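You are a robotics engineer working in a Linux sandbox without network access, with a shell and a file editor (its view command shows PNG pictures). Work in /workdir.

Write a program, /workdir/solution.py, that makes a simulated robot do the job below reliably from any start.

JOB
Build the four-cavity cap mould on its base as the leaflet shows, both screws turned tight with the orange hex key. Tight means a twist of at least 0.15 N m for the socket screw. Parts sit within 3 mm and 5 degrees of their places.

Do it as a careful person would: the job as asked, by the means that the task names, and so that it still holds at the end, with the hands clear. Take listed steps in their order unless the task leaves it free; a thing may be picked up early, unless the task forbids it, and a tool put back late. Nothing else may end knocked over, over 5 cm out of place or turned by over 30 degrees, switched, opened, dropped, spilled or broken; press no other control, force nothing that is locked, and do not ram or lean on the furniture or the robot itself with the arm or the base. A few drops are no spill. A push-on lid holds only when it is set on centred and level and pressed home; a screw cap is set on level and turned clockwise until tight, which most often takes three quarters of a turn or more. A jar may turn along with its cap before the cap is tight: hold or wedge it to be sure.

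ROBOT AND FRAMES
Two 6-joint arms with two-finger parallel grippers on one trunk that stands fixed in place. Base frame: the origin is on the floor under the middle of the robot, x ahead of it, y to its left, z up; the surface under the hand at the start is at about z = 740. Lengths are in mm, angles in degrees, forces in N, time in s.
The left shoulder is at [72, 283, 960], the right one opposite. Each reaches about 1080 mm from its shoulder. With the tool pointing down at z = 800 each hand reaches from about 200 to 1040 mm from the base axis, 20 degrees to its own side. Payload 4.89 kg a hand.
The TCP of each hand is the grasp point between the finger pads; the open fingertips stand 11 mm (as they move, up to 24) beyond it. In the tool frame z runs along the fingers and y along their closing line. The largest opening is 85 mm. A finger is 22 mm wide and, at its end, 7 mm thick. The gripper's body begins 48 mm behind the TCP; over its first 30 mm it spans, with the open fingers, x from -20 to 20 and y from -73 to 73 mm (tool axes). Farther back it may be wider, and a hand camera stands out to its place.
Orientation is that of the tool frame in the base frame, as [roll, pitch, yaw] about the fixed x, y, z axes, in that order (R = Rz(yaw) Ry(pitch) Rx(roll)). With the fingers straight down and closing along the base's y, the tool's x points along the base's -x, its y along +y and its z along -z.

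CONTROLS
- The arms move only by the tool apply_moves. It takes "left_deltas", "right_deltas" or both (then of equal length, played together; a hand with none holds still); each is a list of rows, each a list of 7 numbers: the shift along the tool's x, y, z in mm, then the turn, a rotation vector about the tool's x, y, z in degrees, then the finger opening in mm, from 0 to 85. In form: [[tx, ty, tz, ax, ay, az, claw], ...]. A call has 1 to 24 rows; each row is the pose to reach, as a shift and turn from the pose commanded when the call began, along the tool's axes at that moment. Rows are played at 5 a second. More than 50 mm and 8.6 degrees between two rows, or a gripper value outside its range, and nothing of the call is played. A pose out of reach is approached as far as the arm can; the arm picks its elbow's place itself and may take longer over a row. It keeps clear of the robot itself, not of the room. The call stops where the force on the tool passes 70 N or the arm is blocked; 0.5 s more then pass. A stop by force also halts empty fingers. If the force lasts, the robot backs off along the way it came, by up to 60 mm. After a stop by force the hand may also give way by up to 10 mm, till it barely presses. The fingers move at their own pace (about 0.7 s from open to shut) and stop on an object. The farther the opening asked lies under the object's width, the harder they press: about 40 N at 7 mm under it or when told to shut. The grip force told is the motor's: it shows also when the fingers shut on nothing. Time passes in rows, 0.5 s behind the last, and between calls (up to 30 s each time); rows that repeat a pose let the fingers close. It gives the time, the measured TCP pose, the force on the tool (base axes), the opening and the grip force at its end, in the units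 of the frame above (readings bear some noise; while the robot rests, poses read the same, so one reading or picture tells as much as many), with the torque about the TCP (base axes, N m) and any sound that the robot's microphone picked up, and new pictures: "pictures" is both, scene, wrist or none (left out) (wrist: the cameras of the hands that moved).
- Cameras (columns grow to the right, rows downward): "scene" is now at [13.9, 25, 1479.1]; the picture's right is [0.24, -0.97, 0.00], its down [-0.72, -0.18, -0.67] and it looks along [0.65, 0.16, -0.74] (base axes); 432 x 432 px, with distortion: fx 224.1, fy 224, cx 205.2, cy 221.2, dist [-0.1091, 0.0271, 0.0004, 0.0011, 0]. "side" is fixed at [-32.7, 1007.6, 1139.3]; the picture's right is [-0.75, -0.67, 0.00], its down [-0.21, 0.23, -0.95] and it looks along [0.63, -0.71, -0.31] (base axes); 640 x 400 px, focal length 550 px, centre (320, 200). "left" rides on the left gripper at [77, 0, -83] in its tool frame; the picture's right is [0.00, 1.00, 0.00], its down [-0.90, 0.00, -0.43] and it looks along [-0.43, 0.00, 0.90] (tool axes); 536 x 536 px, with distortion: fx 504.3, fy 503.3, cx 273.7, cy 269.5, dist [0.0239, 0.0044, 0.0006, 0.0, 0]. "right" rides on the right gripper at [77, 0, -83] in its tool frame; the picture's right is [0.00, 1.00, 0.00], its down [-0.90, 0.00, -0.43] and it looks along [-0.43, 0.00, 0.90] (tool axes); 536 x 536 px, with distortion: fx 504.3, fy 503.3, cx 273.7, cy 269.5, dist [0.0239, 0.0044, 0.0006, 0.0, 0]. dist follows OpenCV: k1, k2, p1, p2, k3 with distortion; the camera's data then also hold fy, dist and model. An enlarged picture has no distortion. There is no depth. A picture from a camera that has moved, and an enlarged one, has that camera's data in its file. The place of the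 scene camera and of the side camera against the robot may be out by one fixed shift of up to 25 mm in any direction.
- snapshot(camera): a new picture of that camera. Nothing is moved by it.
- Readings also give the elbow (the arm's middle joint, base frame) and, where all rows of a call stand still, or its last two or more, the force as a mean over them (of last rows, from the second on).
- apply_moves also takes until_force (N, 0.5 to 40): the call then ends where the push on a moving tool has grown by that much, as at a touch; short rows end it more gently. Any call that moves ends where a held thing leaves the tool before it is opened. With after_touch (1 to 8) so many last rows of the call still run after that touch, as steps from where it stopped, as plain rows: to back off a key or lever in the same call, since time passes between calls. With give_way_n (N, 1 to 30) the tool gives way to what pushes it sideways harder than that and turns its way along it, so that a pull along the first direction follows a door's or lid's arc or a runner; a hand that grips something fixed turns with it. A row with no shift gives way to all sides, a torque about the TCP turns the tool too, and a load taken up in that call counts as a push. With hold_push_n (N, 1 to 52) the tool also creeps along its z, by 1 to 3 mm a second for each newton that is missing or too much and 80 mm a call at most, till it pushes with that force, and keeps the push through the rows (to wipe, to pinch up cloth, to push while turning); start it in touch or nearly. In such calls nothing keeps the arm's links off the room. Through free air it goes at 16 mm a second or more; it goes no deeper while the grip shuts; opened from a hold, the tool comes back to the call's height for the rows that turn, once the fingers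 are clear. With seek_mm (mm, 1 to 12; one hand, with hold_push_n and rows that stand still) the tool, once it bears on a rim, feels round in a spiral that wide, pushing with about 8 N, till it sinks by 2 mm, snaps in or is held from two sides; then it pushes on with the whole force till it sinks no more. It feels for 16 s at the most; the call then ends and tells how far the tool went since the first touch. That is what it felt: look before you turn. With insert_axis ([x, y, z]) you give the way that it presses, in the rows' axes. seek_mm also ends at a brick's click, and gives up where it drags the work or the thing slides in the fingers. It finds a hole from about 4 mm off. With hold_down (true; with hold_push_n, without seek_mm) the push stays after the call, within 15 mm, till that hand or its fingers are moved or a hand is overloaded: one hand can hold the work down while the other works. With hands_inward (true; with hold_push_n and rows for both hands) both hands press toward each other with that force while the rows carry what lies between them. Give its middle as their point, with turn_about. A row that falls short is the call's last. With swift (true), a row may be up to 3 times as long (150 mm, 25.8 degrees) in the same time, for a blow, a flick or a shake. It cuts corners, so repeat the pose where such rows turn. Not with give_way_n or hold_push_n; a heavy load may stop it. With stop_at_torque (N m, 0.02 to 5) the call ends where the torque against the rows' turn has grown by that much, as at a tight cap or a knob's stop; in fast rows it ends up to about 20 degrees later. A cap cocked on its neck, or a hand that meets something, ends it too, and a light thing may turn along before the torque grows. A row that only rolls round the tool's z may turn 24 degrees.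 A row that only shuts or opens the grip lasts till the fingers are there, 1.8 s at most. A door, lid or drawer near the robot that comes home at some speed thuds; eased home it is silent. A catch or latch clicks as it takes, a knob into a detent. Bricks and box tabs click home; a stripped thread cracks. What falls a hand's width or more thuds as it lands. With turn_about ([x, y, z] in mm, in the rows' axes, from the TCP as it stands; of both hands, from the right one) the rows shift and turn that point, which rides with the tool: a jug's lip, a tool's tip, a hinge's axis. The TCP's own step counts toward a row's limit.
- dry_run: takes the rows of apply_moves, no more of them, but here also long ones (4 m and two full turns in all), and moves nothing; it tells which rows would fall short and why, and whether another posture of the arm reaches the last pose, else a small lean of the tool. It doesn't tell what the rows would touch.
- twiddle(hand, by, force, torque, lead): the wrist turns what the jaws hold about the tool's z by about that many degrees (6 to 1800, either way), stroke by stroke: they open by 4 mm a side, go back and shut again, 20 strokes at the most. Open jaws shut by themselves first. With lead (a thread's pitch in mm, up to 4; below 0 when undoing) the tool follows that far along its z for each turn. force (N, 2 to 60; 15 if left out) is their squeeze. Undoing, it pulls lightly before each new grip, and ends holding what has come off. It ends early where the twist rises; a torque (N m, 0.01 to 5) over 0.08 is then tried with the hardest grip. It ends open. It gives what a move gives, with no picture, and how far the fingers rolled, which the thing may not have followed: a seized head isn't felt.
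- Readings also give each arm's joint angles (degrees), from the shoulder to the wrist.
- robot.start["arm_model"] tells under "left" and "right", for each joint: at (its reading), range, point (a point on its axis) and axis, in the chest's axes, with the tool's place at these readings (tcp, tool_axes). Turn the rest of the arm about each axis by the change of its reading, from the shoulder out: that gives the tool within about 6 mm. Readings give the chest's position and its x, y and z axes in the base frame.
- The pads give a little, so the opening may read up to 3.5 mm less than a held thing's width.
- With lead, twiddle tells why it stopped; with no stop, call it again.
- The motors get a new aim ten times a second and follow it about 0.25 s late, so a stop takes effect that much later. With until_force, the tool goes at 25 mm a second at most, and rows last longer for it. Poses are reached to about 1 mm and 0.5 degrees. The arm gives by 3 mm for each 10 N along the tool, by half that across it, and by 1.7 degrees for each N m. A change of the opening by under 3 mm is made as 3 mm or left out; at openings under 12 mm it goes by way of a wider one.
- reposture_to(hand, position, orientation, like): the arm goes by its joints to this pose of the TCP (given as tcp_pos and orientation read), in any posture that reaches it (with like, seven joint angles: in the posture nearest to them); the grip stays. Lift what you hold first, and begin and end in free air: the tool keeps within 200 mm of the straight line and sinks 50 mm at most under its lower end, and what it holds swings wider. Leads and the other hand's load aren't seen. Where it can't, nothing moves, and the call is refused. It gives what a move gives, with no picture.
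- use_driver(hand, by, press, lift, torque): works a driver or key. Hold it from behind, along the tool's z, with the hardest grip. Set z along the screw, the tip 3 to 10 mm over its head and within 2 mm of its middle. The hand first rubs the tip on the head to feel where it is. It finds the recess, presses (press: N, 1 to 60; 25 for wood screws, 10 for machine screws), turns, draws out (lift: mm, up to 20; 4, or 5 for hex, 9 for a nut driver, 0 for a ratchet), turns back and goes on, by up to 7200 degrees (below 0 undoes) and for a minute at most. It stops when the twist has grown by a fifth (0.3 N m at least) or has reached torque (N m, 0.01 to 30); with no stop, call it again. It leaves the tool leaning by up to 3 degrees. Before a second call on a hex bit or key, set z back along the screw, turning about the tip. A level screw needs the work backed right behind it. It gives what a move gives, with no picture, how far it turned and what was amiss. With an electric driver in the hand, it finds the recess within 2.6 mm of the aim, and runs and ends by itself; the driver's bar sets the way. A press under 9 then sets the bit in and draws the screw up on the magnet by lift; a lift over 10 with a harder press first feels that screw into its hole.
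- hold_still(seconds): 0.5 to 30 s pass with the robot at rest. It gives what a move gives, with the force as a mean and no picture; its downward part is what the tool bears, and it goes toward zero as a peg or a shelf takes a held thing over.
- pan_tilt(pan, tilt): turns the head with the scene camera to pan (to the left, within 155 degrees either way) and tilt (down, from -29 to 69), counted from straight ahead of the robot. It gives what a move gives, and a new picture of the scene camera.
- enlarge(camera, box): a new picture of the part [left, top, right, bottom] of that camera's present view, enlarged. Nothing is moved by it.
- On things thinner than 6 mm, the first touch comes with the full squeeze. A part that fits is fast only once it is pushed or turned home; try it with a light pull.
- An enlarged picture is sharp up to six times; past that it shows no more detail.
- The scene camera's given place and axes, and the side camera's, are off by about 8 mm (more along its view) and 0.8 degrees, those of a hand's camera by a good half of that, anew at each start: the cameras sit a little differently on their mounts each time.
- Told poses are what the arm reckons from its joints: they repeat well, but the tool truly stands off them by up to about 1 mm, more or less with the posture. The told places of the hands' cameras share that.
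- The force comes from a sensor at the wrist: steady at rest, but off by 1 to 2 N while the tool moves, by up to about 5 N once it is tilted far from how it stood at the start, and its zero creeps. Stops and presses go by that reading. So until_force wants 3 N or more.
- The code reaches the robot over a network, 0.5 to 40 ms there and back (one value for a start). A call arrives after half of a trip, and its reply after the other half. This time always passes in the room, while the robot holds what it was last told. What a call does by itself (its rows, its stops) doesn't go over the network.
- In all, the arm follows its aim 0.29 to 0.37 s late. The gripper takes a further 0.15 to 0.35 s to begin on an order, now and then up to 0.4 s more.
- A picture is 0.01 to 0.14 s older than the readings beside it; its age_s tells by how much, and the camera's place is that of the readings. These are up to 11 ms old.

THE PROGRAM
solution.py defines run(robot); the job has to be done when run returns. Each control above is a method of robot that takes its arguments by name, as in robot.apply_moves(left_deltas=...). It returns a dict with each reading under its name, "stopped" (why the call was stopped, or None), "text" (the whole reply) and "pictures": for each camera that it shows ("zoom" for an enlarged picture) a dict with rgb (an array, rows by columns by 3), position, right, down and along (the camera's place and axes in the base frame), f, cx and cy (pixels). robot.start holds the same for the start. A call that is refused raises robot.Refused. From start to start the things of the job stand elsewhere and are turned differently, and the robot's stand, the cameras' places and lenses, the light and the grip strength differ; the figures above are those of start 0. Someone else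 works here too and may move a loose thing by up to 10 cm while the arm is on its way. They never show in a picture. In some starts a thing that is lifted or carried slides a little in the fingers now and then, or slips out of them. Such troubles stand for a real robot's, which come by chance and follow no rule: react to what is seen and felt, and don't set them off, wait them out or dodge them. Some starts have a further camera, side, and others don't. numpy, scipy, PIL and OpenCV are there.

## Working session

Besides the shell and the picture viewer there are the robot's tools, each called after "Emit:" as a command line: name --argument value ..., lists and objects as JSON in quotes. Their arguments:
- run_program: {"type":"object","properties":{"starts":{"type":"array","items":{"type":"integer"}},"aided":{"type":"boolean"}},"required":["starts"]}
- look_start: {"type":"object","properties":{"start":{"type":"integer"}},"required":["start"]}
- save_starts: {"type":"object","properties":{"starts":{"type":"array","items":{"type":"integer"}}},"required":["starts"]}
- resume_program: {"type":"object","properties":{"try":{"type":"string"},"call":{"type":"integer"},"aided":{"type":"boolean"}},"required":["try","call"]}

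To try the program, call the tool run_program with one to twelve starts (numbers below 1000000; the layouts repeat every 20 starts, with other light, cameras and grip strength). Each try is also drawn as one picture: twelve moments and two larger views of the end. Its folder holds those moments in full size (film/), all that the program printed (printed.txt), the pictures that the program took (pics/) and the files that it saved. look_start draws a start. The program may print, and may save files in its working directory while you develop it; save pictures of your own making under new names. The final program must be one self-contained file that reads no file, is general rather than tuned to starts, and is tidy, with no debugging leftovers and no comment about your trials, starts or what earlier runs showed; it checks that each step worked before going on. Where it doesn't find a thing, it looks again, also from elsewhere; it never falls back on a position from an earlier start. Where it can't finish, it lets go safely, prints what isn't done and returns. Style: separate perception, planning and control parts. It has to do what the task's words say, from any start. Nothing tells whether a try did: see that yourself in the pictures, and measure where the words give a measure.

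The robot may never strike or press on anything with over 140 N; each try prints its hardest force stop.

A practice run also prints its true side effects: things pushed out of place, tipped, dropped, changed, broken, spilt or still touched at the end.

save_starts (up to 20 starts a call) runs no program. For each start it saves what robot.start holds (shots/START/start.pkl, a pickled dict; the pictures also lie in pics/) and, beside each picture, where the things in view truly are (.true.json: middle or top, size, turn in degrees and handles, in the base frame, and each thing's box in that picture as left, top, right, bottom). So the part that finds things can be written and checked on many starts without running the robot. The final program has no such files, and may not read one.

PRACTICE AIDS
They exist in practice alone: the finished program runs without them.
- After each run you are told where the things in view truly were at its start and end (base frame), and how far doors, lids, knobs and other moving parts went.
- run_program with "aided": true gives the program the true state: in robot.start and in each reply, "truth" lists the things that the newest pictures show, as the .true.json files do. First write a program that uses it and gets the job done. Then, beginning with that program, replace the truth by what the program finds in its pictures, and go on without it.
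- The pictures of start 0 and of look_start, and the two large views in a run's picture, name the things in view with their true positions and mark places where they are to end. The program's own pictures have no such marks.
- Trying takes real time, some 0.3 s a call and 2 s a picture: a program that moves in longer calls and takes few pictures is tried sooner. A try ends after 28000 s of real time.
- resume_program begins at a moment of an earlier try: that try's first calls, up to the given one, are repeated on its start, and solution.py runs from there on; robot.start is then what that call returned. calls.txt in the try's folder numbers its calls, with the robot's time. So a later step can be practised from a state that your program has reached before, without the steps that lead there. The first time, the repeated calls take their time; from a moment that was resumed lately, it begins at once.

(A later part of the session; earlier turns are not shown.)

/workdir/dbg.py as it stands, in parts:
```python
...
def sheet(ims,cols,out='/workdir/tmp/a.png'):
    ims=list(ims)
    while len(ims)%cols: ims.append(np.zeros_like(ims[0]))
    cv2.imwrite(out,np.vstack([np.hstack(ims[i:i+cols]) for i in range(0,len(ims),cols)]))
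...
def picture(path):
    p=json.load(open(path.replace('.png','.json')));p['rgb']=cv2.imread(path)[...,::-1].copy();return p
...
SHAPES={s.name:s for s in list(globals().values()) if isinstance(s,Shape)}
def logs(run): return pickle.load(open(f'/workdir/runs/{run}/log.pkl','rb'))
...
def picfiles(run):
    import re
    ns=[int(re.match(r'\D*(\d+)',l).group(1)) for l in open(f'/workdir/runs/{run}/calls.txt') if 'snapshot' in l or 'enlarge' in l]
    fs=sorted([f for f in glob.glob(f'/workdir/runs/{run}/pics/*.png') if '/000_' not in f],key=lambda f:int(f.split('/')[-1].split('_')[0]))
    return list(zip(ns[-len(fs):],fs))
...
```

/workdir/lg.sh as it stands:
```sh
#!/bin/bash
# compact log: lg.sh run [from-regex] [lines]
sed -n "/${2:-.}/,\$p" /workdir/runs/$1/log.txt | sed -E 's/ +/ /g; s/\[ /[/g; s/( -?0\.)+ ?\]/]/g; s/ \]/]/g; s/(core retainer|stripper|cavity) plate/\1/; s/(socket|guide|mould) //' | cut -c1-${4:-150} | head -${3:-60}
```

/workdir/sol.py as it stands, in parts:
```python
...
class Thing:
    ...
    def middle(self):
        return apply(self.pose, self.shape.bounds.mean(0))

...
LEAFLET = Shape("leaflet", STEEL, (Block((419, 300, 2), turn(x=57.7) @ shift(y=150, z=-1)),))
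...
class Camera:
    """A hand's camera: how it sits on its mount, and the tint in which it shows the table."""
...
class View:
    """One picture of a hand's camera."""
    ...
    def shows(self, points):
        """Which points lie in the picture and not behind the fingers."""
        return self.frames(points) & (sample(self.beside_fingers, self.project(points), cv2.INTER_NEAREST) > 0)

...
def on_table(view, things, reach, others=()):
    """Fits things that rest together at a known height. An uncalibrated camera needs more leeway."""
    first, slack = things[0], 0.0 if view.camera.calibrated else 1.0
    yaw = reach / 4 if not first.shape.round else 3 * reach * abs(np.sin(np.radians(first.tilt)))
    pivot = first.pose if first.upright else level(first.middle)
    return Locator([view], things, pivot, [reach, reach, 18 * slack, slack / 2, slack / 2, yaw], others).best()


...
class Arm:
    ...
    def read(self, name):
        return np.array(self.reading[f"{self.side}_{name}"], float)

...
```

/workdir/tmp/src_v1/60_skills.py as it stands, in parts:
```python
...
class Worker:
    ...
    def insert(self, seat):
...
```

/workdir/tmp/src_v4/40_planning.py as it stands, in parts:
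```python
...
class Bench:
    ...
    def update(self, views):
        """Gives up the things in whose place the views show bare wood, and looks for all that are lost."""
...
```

```bash
cd /workdir && ./lg.sh 035_start81 '^#13' 60 150; cat > tmp/w2.py <<'E'
import sys; sys.path.insert(0,'/workdir')
from dbg import *
run='035_start81'
L=logs(run);print([(k,v) for k,v,_ in L if v[0]=='examine'][-12:])
E
python3 tmp/w2.py
```

```text
#13 fit the stripper call 1445 t 2743.4 left
 1445 grasp left False 0 3 2.01
 1449 refit stripper 0.84/371 [0.74 0.23 0. 0. 0. 0.15]
 1451 refit stripper 0.81/243 [0.1 -0.05 0. 0. 0. -0.01]
 1457 trim core 0.69/73 [-0.92 0.32]
 1460 trim pillar 0.68/73 [0.12 0.06]
 1463 hold stripper 0.82/205 [-0.16 0.07 0.07 -0.28 -0.17 -0.09] 0.82/205 [-0.17 0.07 0.09 -0.31 -0.17 -0.09]
 1469 hold stripper 0.81/205 [-0.03 0. 0.06 -0.11 -0.04 -0.01] 0.81/205 [-0.04 0. 0.07 -0.11 -0.04 -0.01]
 1470 touch 29.97 [0.4 -0.1 -2.5] [0.52 -0.48]
 1471 hold stripper 0.81/205 [-0.04 -0.02 -0.03 -0.02 -0.09 0.02] 0.80/205 [-0.04 -0.01 -0.04 -0.01 -0.08 0.02]
 1472 touch 30.01 [0.5 0.1 -2.8] [0.43 -0.47]
 1473 hold stripper 0.81/205 [0. 0. -0.01 0.01 0.02 -0.01] 0.81/205 [0.01 0.01 0. 0. 0.02 -0.01]
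 1474 seek 29.51 [0.53 -3.26]
 1475 touch 29.51 [0.5 0.6 -2.] [0.63 -3.36]
 1476 hold stripper 0.81/205 [-0.06 0.01 -0.42 -0.2 0.19 -0.06] 0.82/205 [-0.02 0. -0.56 -0.11 0.17 -0.06]
 1477 seek 29.13 [0.07 -1.15]
 1478 touch 29.13 [0.9 -0.1 -3.3] [-0.33 -0.95]
 1479 hold stripper 0.81/203 [-0.09 0. -0.56 -0.17 -0.25 0.02] 0.81/203 [-0.05 -0.01 -0.75 -0.03 -0.29 0.02]
 1480 seek 29.00 [-1.09 -4.21]
 1481 touch 29.00 [0.9 0.7 -2.8] [-1.39 -4.21]
 1482 hold stripper 0.80/200 [-0.08 0. -0.56 -0.14 0.29 0.06] 0.81/200 [-0.03 0. -0.73 -0.03 0.27 0.06]
the stripper stopped 29.6 mm from its level; trying again
#13 fit the stripper call 1483 t 2838.8 left
 1486 trim core 0.66/73 [0.45 -0.25 0.01]
 1489 trim pillar 0.71/73 [-0.72 0.54 -0.01]
 1492 hold stripper 0.79/195 [0.09 -0.01 -0.21 -0.01 0.09 -0.03] 0.79/195 [0.13 -0.02 -0.29 0.05 0.09 -0.03]
 1498 hold stripper 0.80/195 [-0.06 0.01 0.02 0.15 -0.1 0.02] 0.80/195 [-0.05 0.01 0.04 0.12 -0.1 0.02]
 1499 touch 29.94 [0.4 0.3 -2.7] [0.44 -0.83]
 1500 hold stripper 0.81/195 [0. 0. 0.05 0. 0.14] 0.81/195 [-0.01 0. 0.06 0.02 0.16 -0.01]
 1501 touch 29.99 [0.2 0.3 -2.8] [0.35 -0.79]
 1502 hold stripper 0.80/195 [0.01 0. 0.03 -0.02 0.02 0.01] 0.80/195 [0. 0. 0.03 0.01 0.03]
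 1503 seek 29.67 [2.45 -1.6]
 1504 touch 29.37 [0.2 0.8 -1.9] [2.35 -1.6]
 1505 hold stripper 0.80/195 [-0.1 -0.01 -0.41 -0.26 0.48] 0.80/195 [-0.07 -0.02 -0.56 -0.13 0.45]
 1506 seek 29.08 [2.81 -2.49]
 1507 touch 28.98 [0.1 0.4 -2.1] [2.81 -2.39]
 1508 hold stripper 0.79/195 [-0.34 0. -0.56 -0.25 0.01 -0.04] 0.82/195 [-0.34 -0.02 -0.87 0.01 -0.19 -0.03]
 1509 seek 28.84 [-1.04 -3.46]
 1510 touch 28.84 [-0.1 0.7 -2.1] [-1.44 -3.46]
 1511 hold stripper 0.77/199 [-0.61 0.02 -0.53 -0.22 0.1 0.04] 0.82/199 [-0.65 0. -0.99 0.03 -0.31 0.07]
the stripper stopped 29.4 mm from its level; trying again
 1516 hold stripper 0.71/199 [-0.03 -0.07 1.08 0.35 -1.09 -0.06] 0.77/199 [-0.18 -0.05 1.97 0.27 -0.33 -0.07]
#13 fit the stripper call 1534 t 2951.2 left
 1534 grasp left False 0 3 2.26
 1538 refit stripper 0.77/371 [-0.59 0.64 0. 0. 0. -0.11]
 1540 refit stripper 0.75/241 [0.21 0.07 0. 0. 0. -0.02]
 1546 trim core 0.69/84 [-1.12 0.17]
 1549 trim pillar 0.74/73 [-0.29 -0.67]
 1552 hold stripper 0.76/205 [-0.16 -0.02 -0.15 -0.2 -0.19 -0.15] 0.76/205 [-0.16 -0.02 -0.21 -0.21 -0.17 -0.15]
 1558 hold stripper 0.75/203 [-0.21 -0.01 -0.02 -0.03 0.15 0.01] 0.75/203 [-0.21 -0.02 -0.03 -0.01 0.16 0.01]
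 1559 touch 29.77 [0.3 0.7 -2.7] [0.68 0.28]
 1560 hold stripper 0.75/203 [-0.03 -0.01 0. -0.08 -0.14] 0.76/203 [0.16 -0.01 0. -0.01 -0.33]
 1561 touch 29.77 [0. 0.5 -2.4] [0.26 0.09]
 1562 hold stripper 0.76/203 [-0.02 0.01 0. 0. 0. 0.01] 0.76/203 [0.21 0. 0.01 0.03 -0.24]
 1563 seek 29.46 [2.46 -2.43]
 1564 touch 29.46 [0.3 0.2 -1.2] [2.26 -2.43]
 1565 hold stripper 0.74/203 [0.16 0.01 -0.32 -0.12 -0.48 0.14] 0.74/203 [0.19 0. -0.41 -0.07 -0.5 0.14]
 1566 seek 29.49 [3.14 -0.55]
 1567 touch 29.59 [0.8 -0.1 -2.1] [3.24 -0.55]
 1568 hold stripper 0.73/200 [0.04 0.01 -0.35 -0.1 0.04 -0.06] 0.74/200 [0.09 0.01 -0.47 -0.07 0.02 -0.07]
[(1028, ('examine',)), (1056, ('examine',)), (1080, ('examine',)), (1185, ('examine',)), (1213, ('examine',)), (1333, ('examine',)), (1349, ('examine',)), (1377, ('examine',)), (1661, ('examine',)), (1673, ('examine',)), (1701, ('examine',)), (1725, ('examine',))]
```

```bash
cd /workdir && grep -A22 '^   ! 1636' runs/035_start81/log.txt | cut -c1-150; cat > tmp/w2.py <<'E'
import sys; sys.path.insert(0,'/workdir')
from dbg import *
run='035_start81'
fs=[p for k,p in picfiles(run) if 1650<k<=1661]
sheet([cv2.resize(cv2.imread(f),None,fx=.75,fy=.75) for f in fs[-4:]],4)
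E
python3 tmp/w2.py
```

```text
   ! 1636 heard: thud | stopped in row 5 (left hand): the held thing left the tool; the commanded pose is now the measured one
the stripper plate slipped out of the fingers; trying again
   1661 examine stripper plate 0.80 [532.5  303.07 758.15] [526.34 228.7  760.16] 33.39
   1673 examine stripper ring 0.81 [612.5  235.07 748.15] [624.4  232.38 746.8 ] 0.74
   1685 closer 0.84 0.64 [624.85 232.41 746.04] 0.15
   1701 examine stripper ring 0.87 [268.5  179.07 748.15] [266.22 178.13 745.16] 0.24
   1713 closer 0.89 0.67 [266.17 178.08 745.32] 0.15
   1725 examine stripper ring 0.87 [335.39  97.98 747.54] [336.56  98.67 745.39] 0.48
   1737 closer 0.90 0.68 [336.5   98.75 745.37] 0.24
#13 fit the stripper plate call 1737 t 3357.6 right
no hand can get at the stripper plate; trying again
#13 fit the stripper plate call 1749 t 3371.0 right
no hand can get at the stripper plate; trying again
#13 fit the stripper plate call 1761 t 3383.6 right
GAVE UP step 13 no hand can get at the stripper plate
Stopped: no hand can get at the stripper plate. Not done: fit the stripper plate, fit the stripper ring, fit the stripper ring, fit the stripper ring,
```

View /workdir/tmp/a.png

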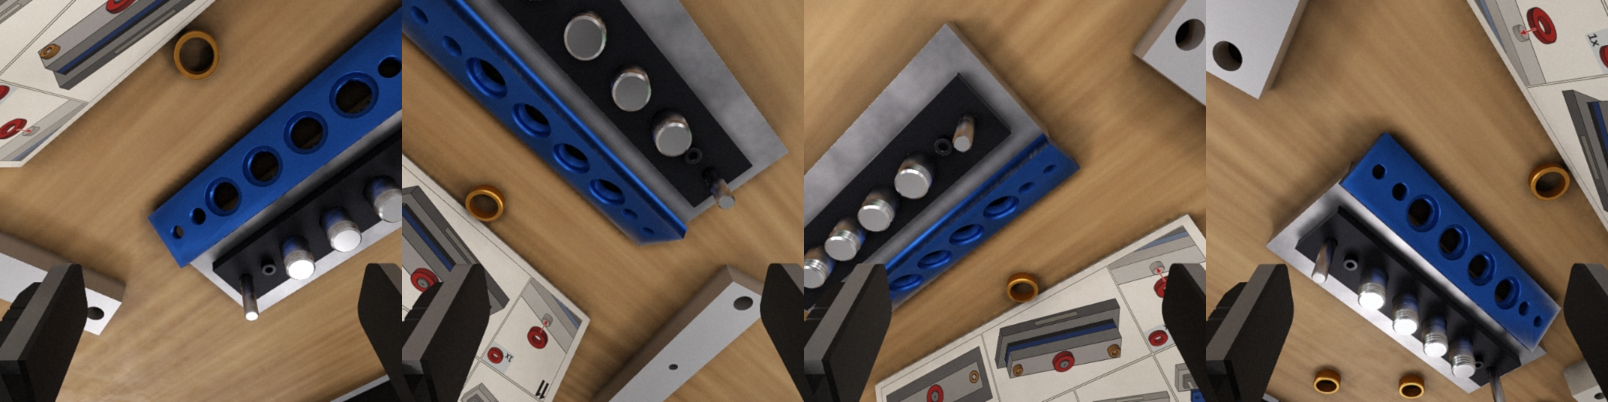

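```bash
cd /workdir && cat > tmp/w3.py <<'E'
import glob,re,numpy as np
for d in sorted(glob.glob('/workdir/runs/03[125]*')):
    step=None;out=[]
    for l in open(d+'/log.txt'):
        if l.startswith('#'): step=l.split()[0];touched=False
        if ' touch ' in l: touched=True
        if ' hold ' in l or ' tip ' in l:
            f=re.findall(r'(\d\.\d\d)/\d+ \[([^\]]*)\]',l)
            if len(f)==2:
                k=int(float(f[1][0])>float(f[0][0])+.08);v=np.array(f[k][1].split(),float)
                if (np.abs(v[[0,2]]).max()>2 or abs(v[4])>3) and ' tip ' not in l: out.append(f"{step}{'T' if touched else ''} {f[0][0]}>{f[k][0]} x{v[0]:.1f} z{v[2]:.1f} p{v[4]:.0f}")
    if out: print(d[-11:],'; '.join(out[:9]))
E
python3 tmp/w3.py
```

```text
031_start46 #3 0.39>0.62 x0.6 z2.6 p-0; #4 0.37>0.64 x0.5 z3.1 p0
032_start55 #13 0.66>0.78 x0.2 z2.4 p-0
032_start57 #13T 0.77>0.77 x-0.0 z-0.0 p3
035_start73 #6 0.71>0.79 x1.2 z0.8 p16; #11T 0.60>0.69 x-3.1 z3.2 p-1; #12T 0.69>0.69 x-2.2 z-0.3 p-0
035_start74 #12 0.48>0.71 x4.1 z-7.3 p-21
035_start75 #4T 0.36>0.74 x0.9 z2.6 p1; #11T 0.34>0.65 x-3.6 z-0.5 p-1; #11 0.62>0.75 x2.7 z-1.8 p6; #13 0.37>0.80 x0.4 z6.4 p-0; #18 0.86>0.95 x0.2 z2.4 p0
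035_start78 #18 0.92>0.92 x-0.8 z-0.2 p6
035_start79 #21 0.58>0.76 x-0.3 z3.0 p1
035_start80 #5 0.28>0.87 x0.6 z7.1 p-1; #13 0.34>0.77 x0.3 z7.8 p1
035_start81 #12T 0.57>0.69 x-3.8 z4.3 p-2; #12T 0.41>0.69 x-0.4 z-3.0 p3; #12T 0.37>0.65 x-2.5 z-0.0 p14; #12T 0.57>0.65 x1.1 z-1.9 p-12; #12T 0.58>0.70 x-2.9 z3.3 p-1; #12T 0.38>0.65 x-1.5 z-1.6 p3; #12T 0.67>0.67 x-2.1 z-0.3 p0; #12T 0.60>0.60 x-2.1 z-0.2 p1; #12T 0.65>0.65 x-2.1 z-0.2 p0
035_start82 #5 0.39>0.86 x-0.0 z5.3 p-0; #13 0.50>0.78 x0.1 z3.8 p0
035_start83 #8 0.73>0.81 x-1.7 z3.9 p1
```

```bash
cd /workdir && grep -h ' press ' runs/03[25]*/log.txt | awk '{print $3=="seek"?"S"$4:$3}' | sort -n | awk '{a[NR]=$1} END{for(i=1;i<=6;i++)printf "%s ",a[i]; printf "... "; for(i=NR-8;i<=NR;i++)printf "%s ",a[i]; print NR}'; cat > tmp/w4.py <<'E'
import sys,re; sys.path.insert(0,'/workdir')
from dbg import *
from multiprocessing import Pool
cv2.setNumThreads(1)
def one(run):
    L=logs(run);fs=picfiles(run);out=[]
    txt=open(f'/workdir/runs/{run}/log.txt').read()
    for n in [int(m) for m in re.findall(r'! (\d+) [^\n]*\nthe [^\n]*slipped',txt)]:
        st=[s for k,_,s in L if k<=n][-1]
        nxt=[k for k,_,s in L if k>n]
        if not nxt: continue
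        things=[Thing(SHAPES[a],p) for a,p in st['things']]
        cam=Camera();cam.__dict__.update(st['arms'][st['side']]['cam'])
        views=[View(picture(p),cam,85) for k,p in fs if n<k<=n+14 and p.endswith(st['side']+'.png')][:4]
        t0=time.time()
        for i,t in enumerate(things):
            if t.shape is LEAFLET: continue
            others=[o for o in things if o is not t]
            fits=[on_table(v,[t],2.0,others) for v in views if v.shows(t.middle[None])[0]]
            fits=[f for f in fits if f.count>=25]
            if fits: out.append((run[-2:],n,t.shape.name,i in st['mould'],np.average([f.support for f in fits],weights=[f.count for f in fits]),max(f.support for f in fits),sum(f.count for f in fits),len(fits),bool(st['held']),t.middle.round()))
        print(run,n,len(views),round(time.time()-t0),end='; ',flush=True)
    return out
with Pool(2) as p: R=sum(p.map(one,[d.split('/')[-1] for d in sorted(glob.glob('/workdir/runs/035*'))],1),[])
pickle.dump(R,open('/workdir/tmp/w4.pkl','wb'))
print()
for name in sorted({(r[2],r[3]) for r in R}):
    s=np.sort([r[4] for r in R if (r[2],r[3])==name]);print(name,len(s),s[:14],np.median(s).round(2))
E
python3 tmp/w4.py | cut -c1-400
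```

```text
-2.48 -2.15 -2.03 -1.80 -1.74 -1.72 ... -0.05 0.01 0.01 0.02 0.03 0.10 0.13 0.21 0.46 81
035_start72 138 4 2; 035_start73 278 4 2; 035_start73 771 4 2; 035_start72 201 4 2; 035_start73 932 4 3; 035_start72 445 4 2; 035_start74 192 4 3; 035_start73 1074 4 4; 035_start75 361 4 2; 035_start74 468 4 4; 035_start74 1152 3 1; 035_start75 823 4 2; 035_start74 1321 4 2; 035_start75 1012 4 1; 035_start75 1084 4 1; 035_start76 137 4 2; 035_start77 205 4 2; 035_start77 486 4 2; 035_start77 675 4
('cavity plate', False) 2 [0.84 0.91] 0.87
('cavity plate', True) 8 [0.8  0.82 0.83 0.86 0.87 0.87 0.94 0.96] 0.86
('core', False) 13 [0.04 0.05 0.06 0.09 0.37 0.57 0.58 0.62 0.64 0.66 0.66 0.72 0.78] 0.58
('core', True) 68 [0.3  0.31 0.46 0.51 0.54 0.55 0.55 0.55 0.55 0.55 0.55 0.57 0.59 0.59] 0.69
('core retainer plate', False) 1 [0.86] 0.86
('core retainer plate', True) 23 [0.51 0.62 0.66 0.68 0.71 0.72 0.72 0.73 0.74 0.74 0.74 0.75 0.79 0.85] 0.75
('guide bush', False) 44 [0.03 0.06 0.07 0.08 0.11 0.27 0.53 0.6  0.7  0.76 0.76 0.77 0.77 0.78] 0.81
('guide bush', True) 7 [0.8  0.82 0.82 0.83 0.85 0.86 0.87] 0.83
('guide pillar', False) 18 [0.6  0.6  0.61 0.63 0.64 0.65 0.66 0.67 0.67 0.67 0.67 0.68 0.68 0.69] 0.67
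('guide pillar', True) 8 [0.47 0.48 0.56 0.62 0.66 0.67 0.67 0.72] 0.64
('hex key', False) 6 [0.09 0.09 0.12 0.16 0.71 0.89] 0.14
('holder', False) 20 [0.84 0.84 0.84 0.86 0.87 0.87 0.87 0.87 0.88 0.88 0.89 0.89 0.9  0.9 ] 0.89
('locating ring', False) 21 [0.05 0.08 0.44 0.81 0.84 0.88 0.89 0.9  0.9  0.9  0.9  0.91 0.91 0.91] 0.9
('mould base', True) 34 [0.65 0.68 0.68 0.75 0.77 0.77 0.78 0.78 0.79 0.79 0.8  0.8  0.8  0.81] 0.83
('socket screw', False) 25 [0.04 0.06 0.06 0.07 0.13 0.4  0.55 0.7  0.74 0.74 0.76 0.77 0.77 0.78] 0.77
('socket screw', True) 18 [0.3  0.5  0.54 0.57 0.57 0.59 0.6  0.62 0.62 0.66 0.66 0.69 0.69 0.69] 0.64
('sprue bush', False) 15 [0.04 0.05 0.06 0.62 0.63 0.64 0.64 0.65 0.67 0.7  0.71 0.72 0.73 0.75] 0.65
('sprue bush', True) 2 [0.52 0.56] 0.54
('stripper plate', False) 4 [0.84 0.86 0.87 0.87] 0.86
('stripper plate', True) 10 [0.82 0.84 0.84 0.84 0.85 0.86 0.88 0.89 0.92 0.96] 0.85
('stripper ring', False) 83 [0.04 0.06 0.09 0.15 0.34 0.4  0.77 0.79 0.8  0.81 0.82 0.82 0.83 0.84] 0.86
('stripper ring', True) 2 [0.8  0.86] 0.83
```

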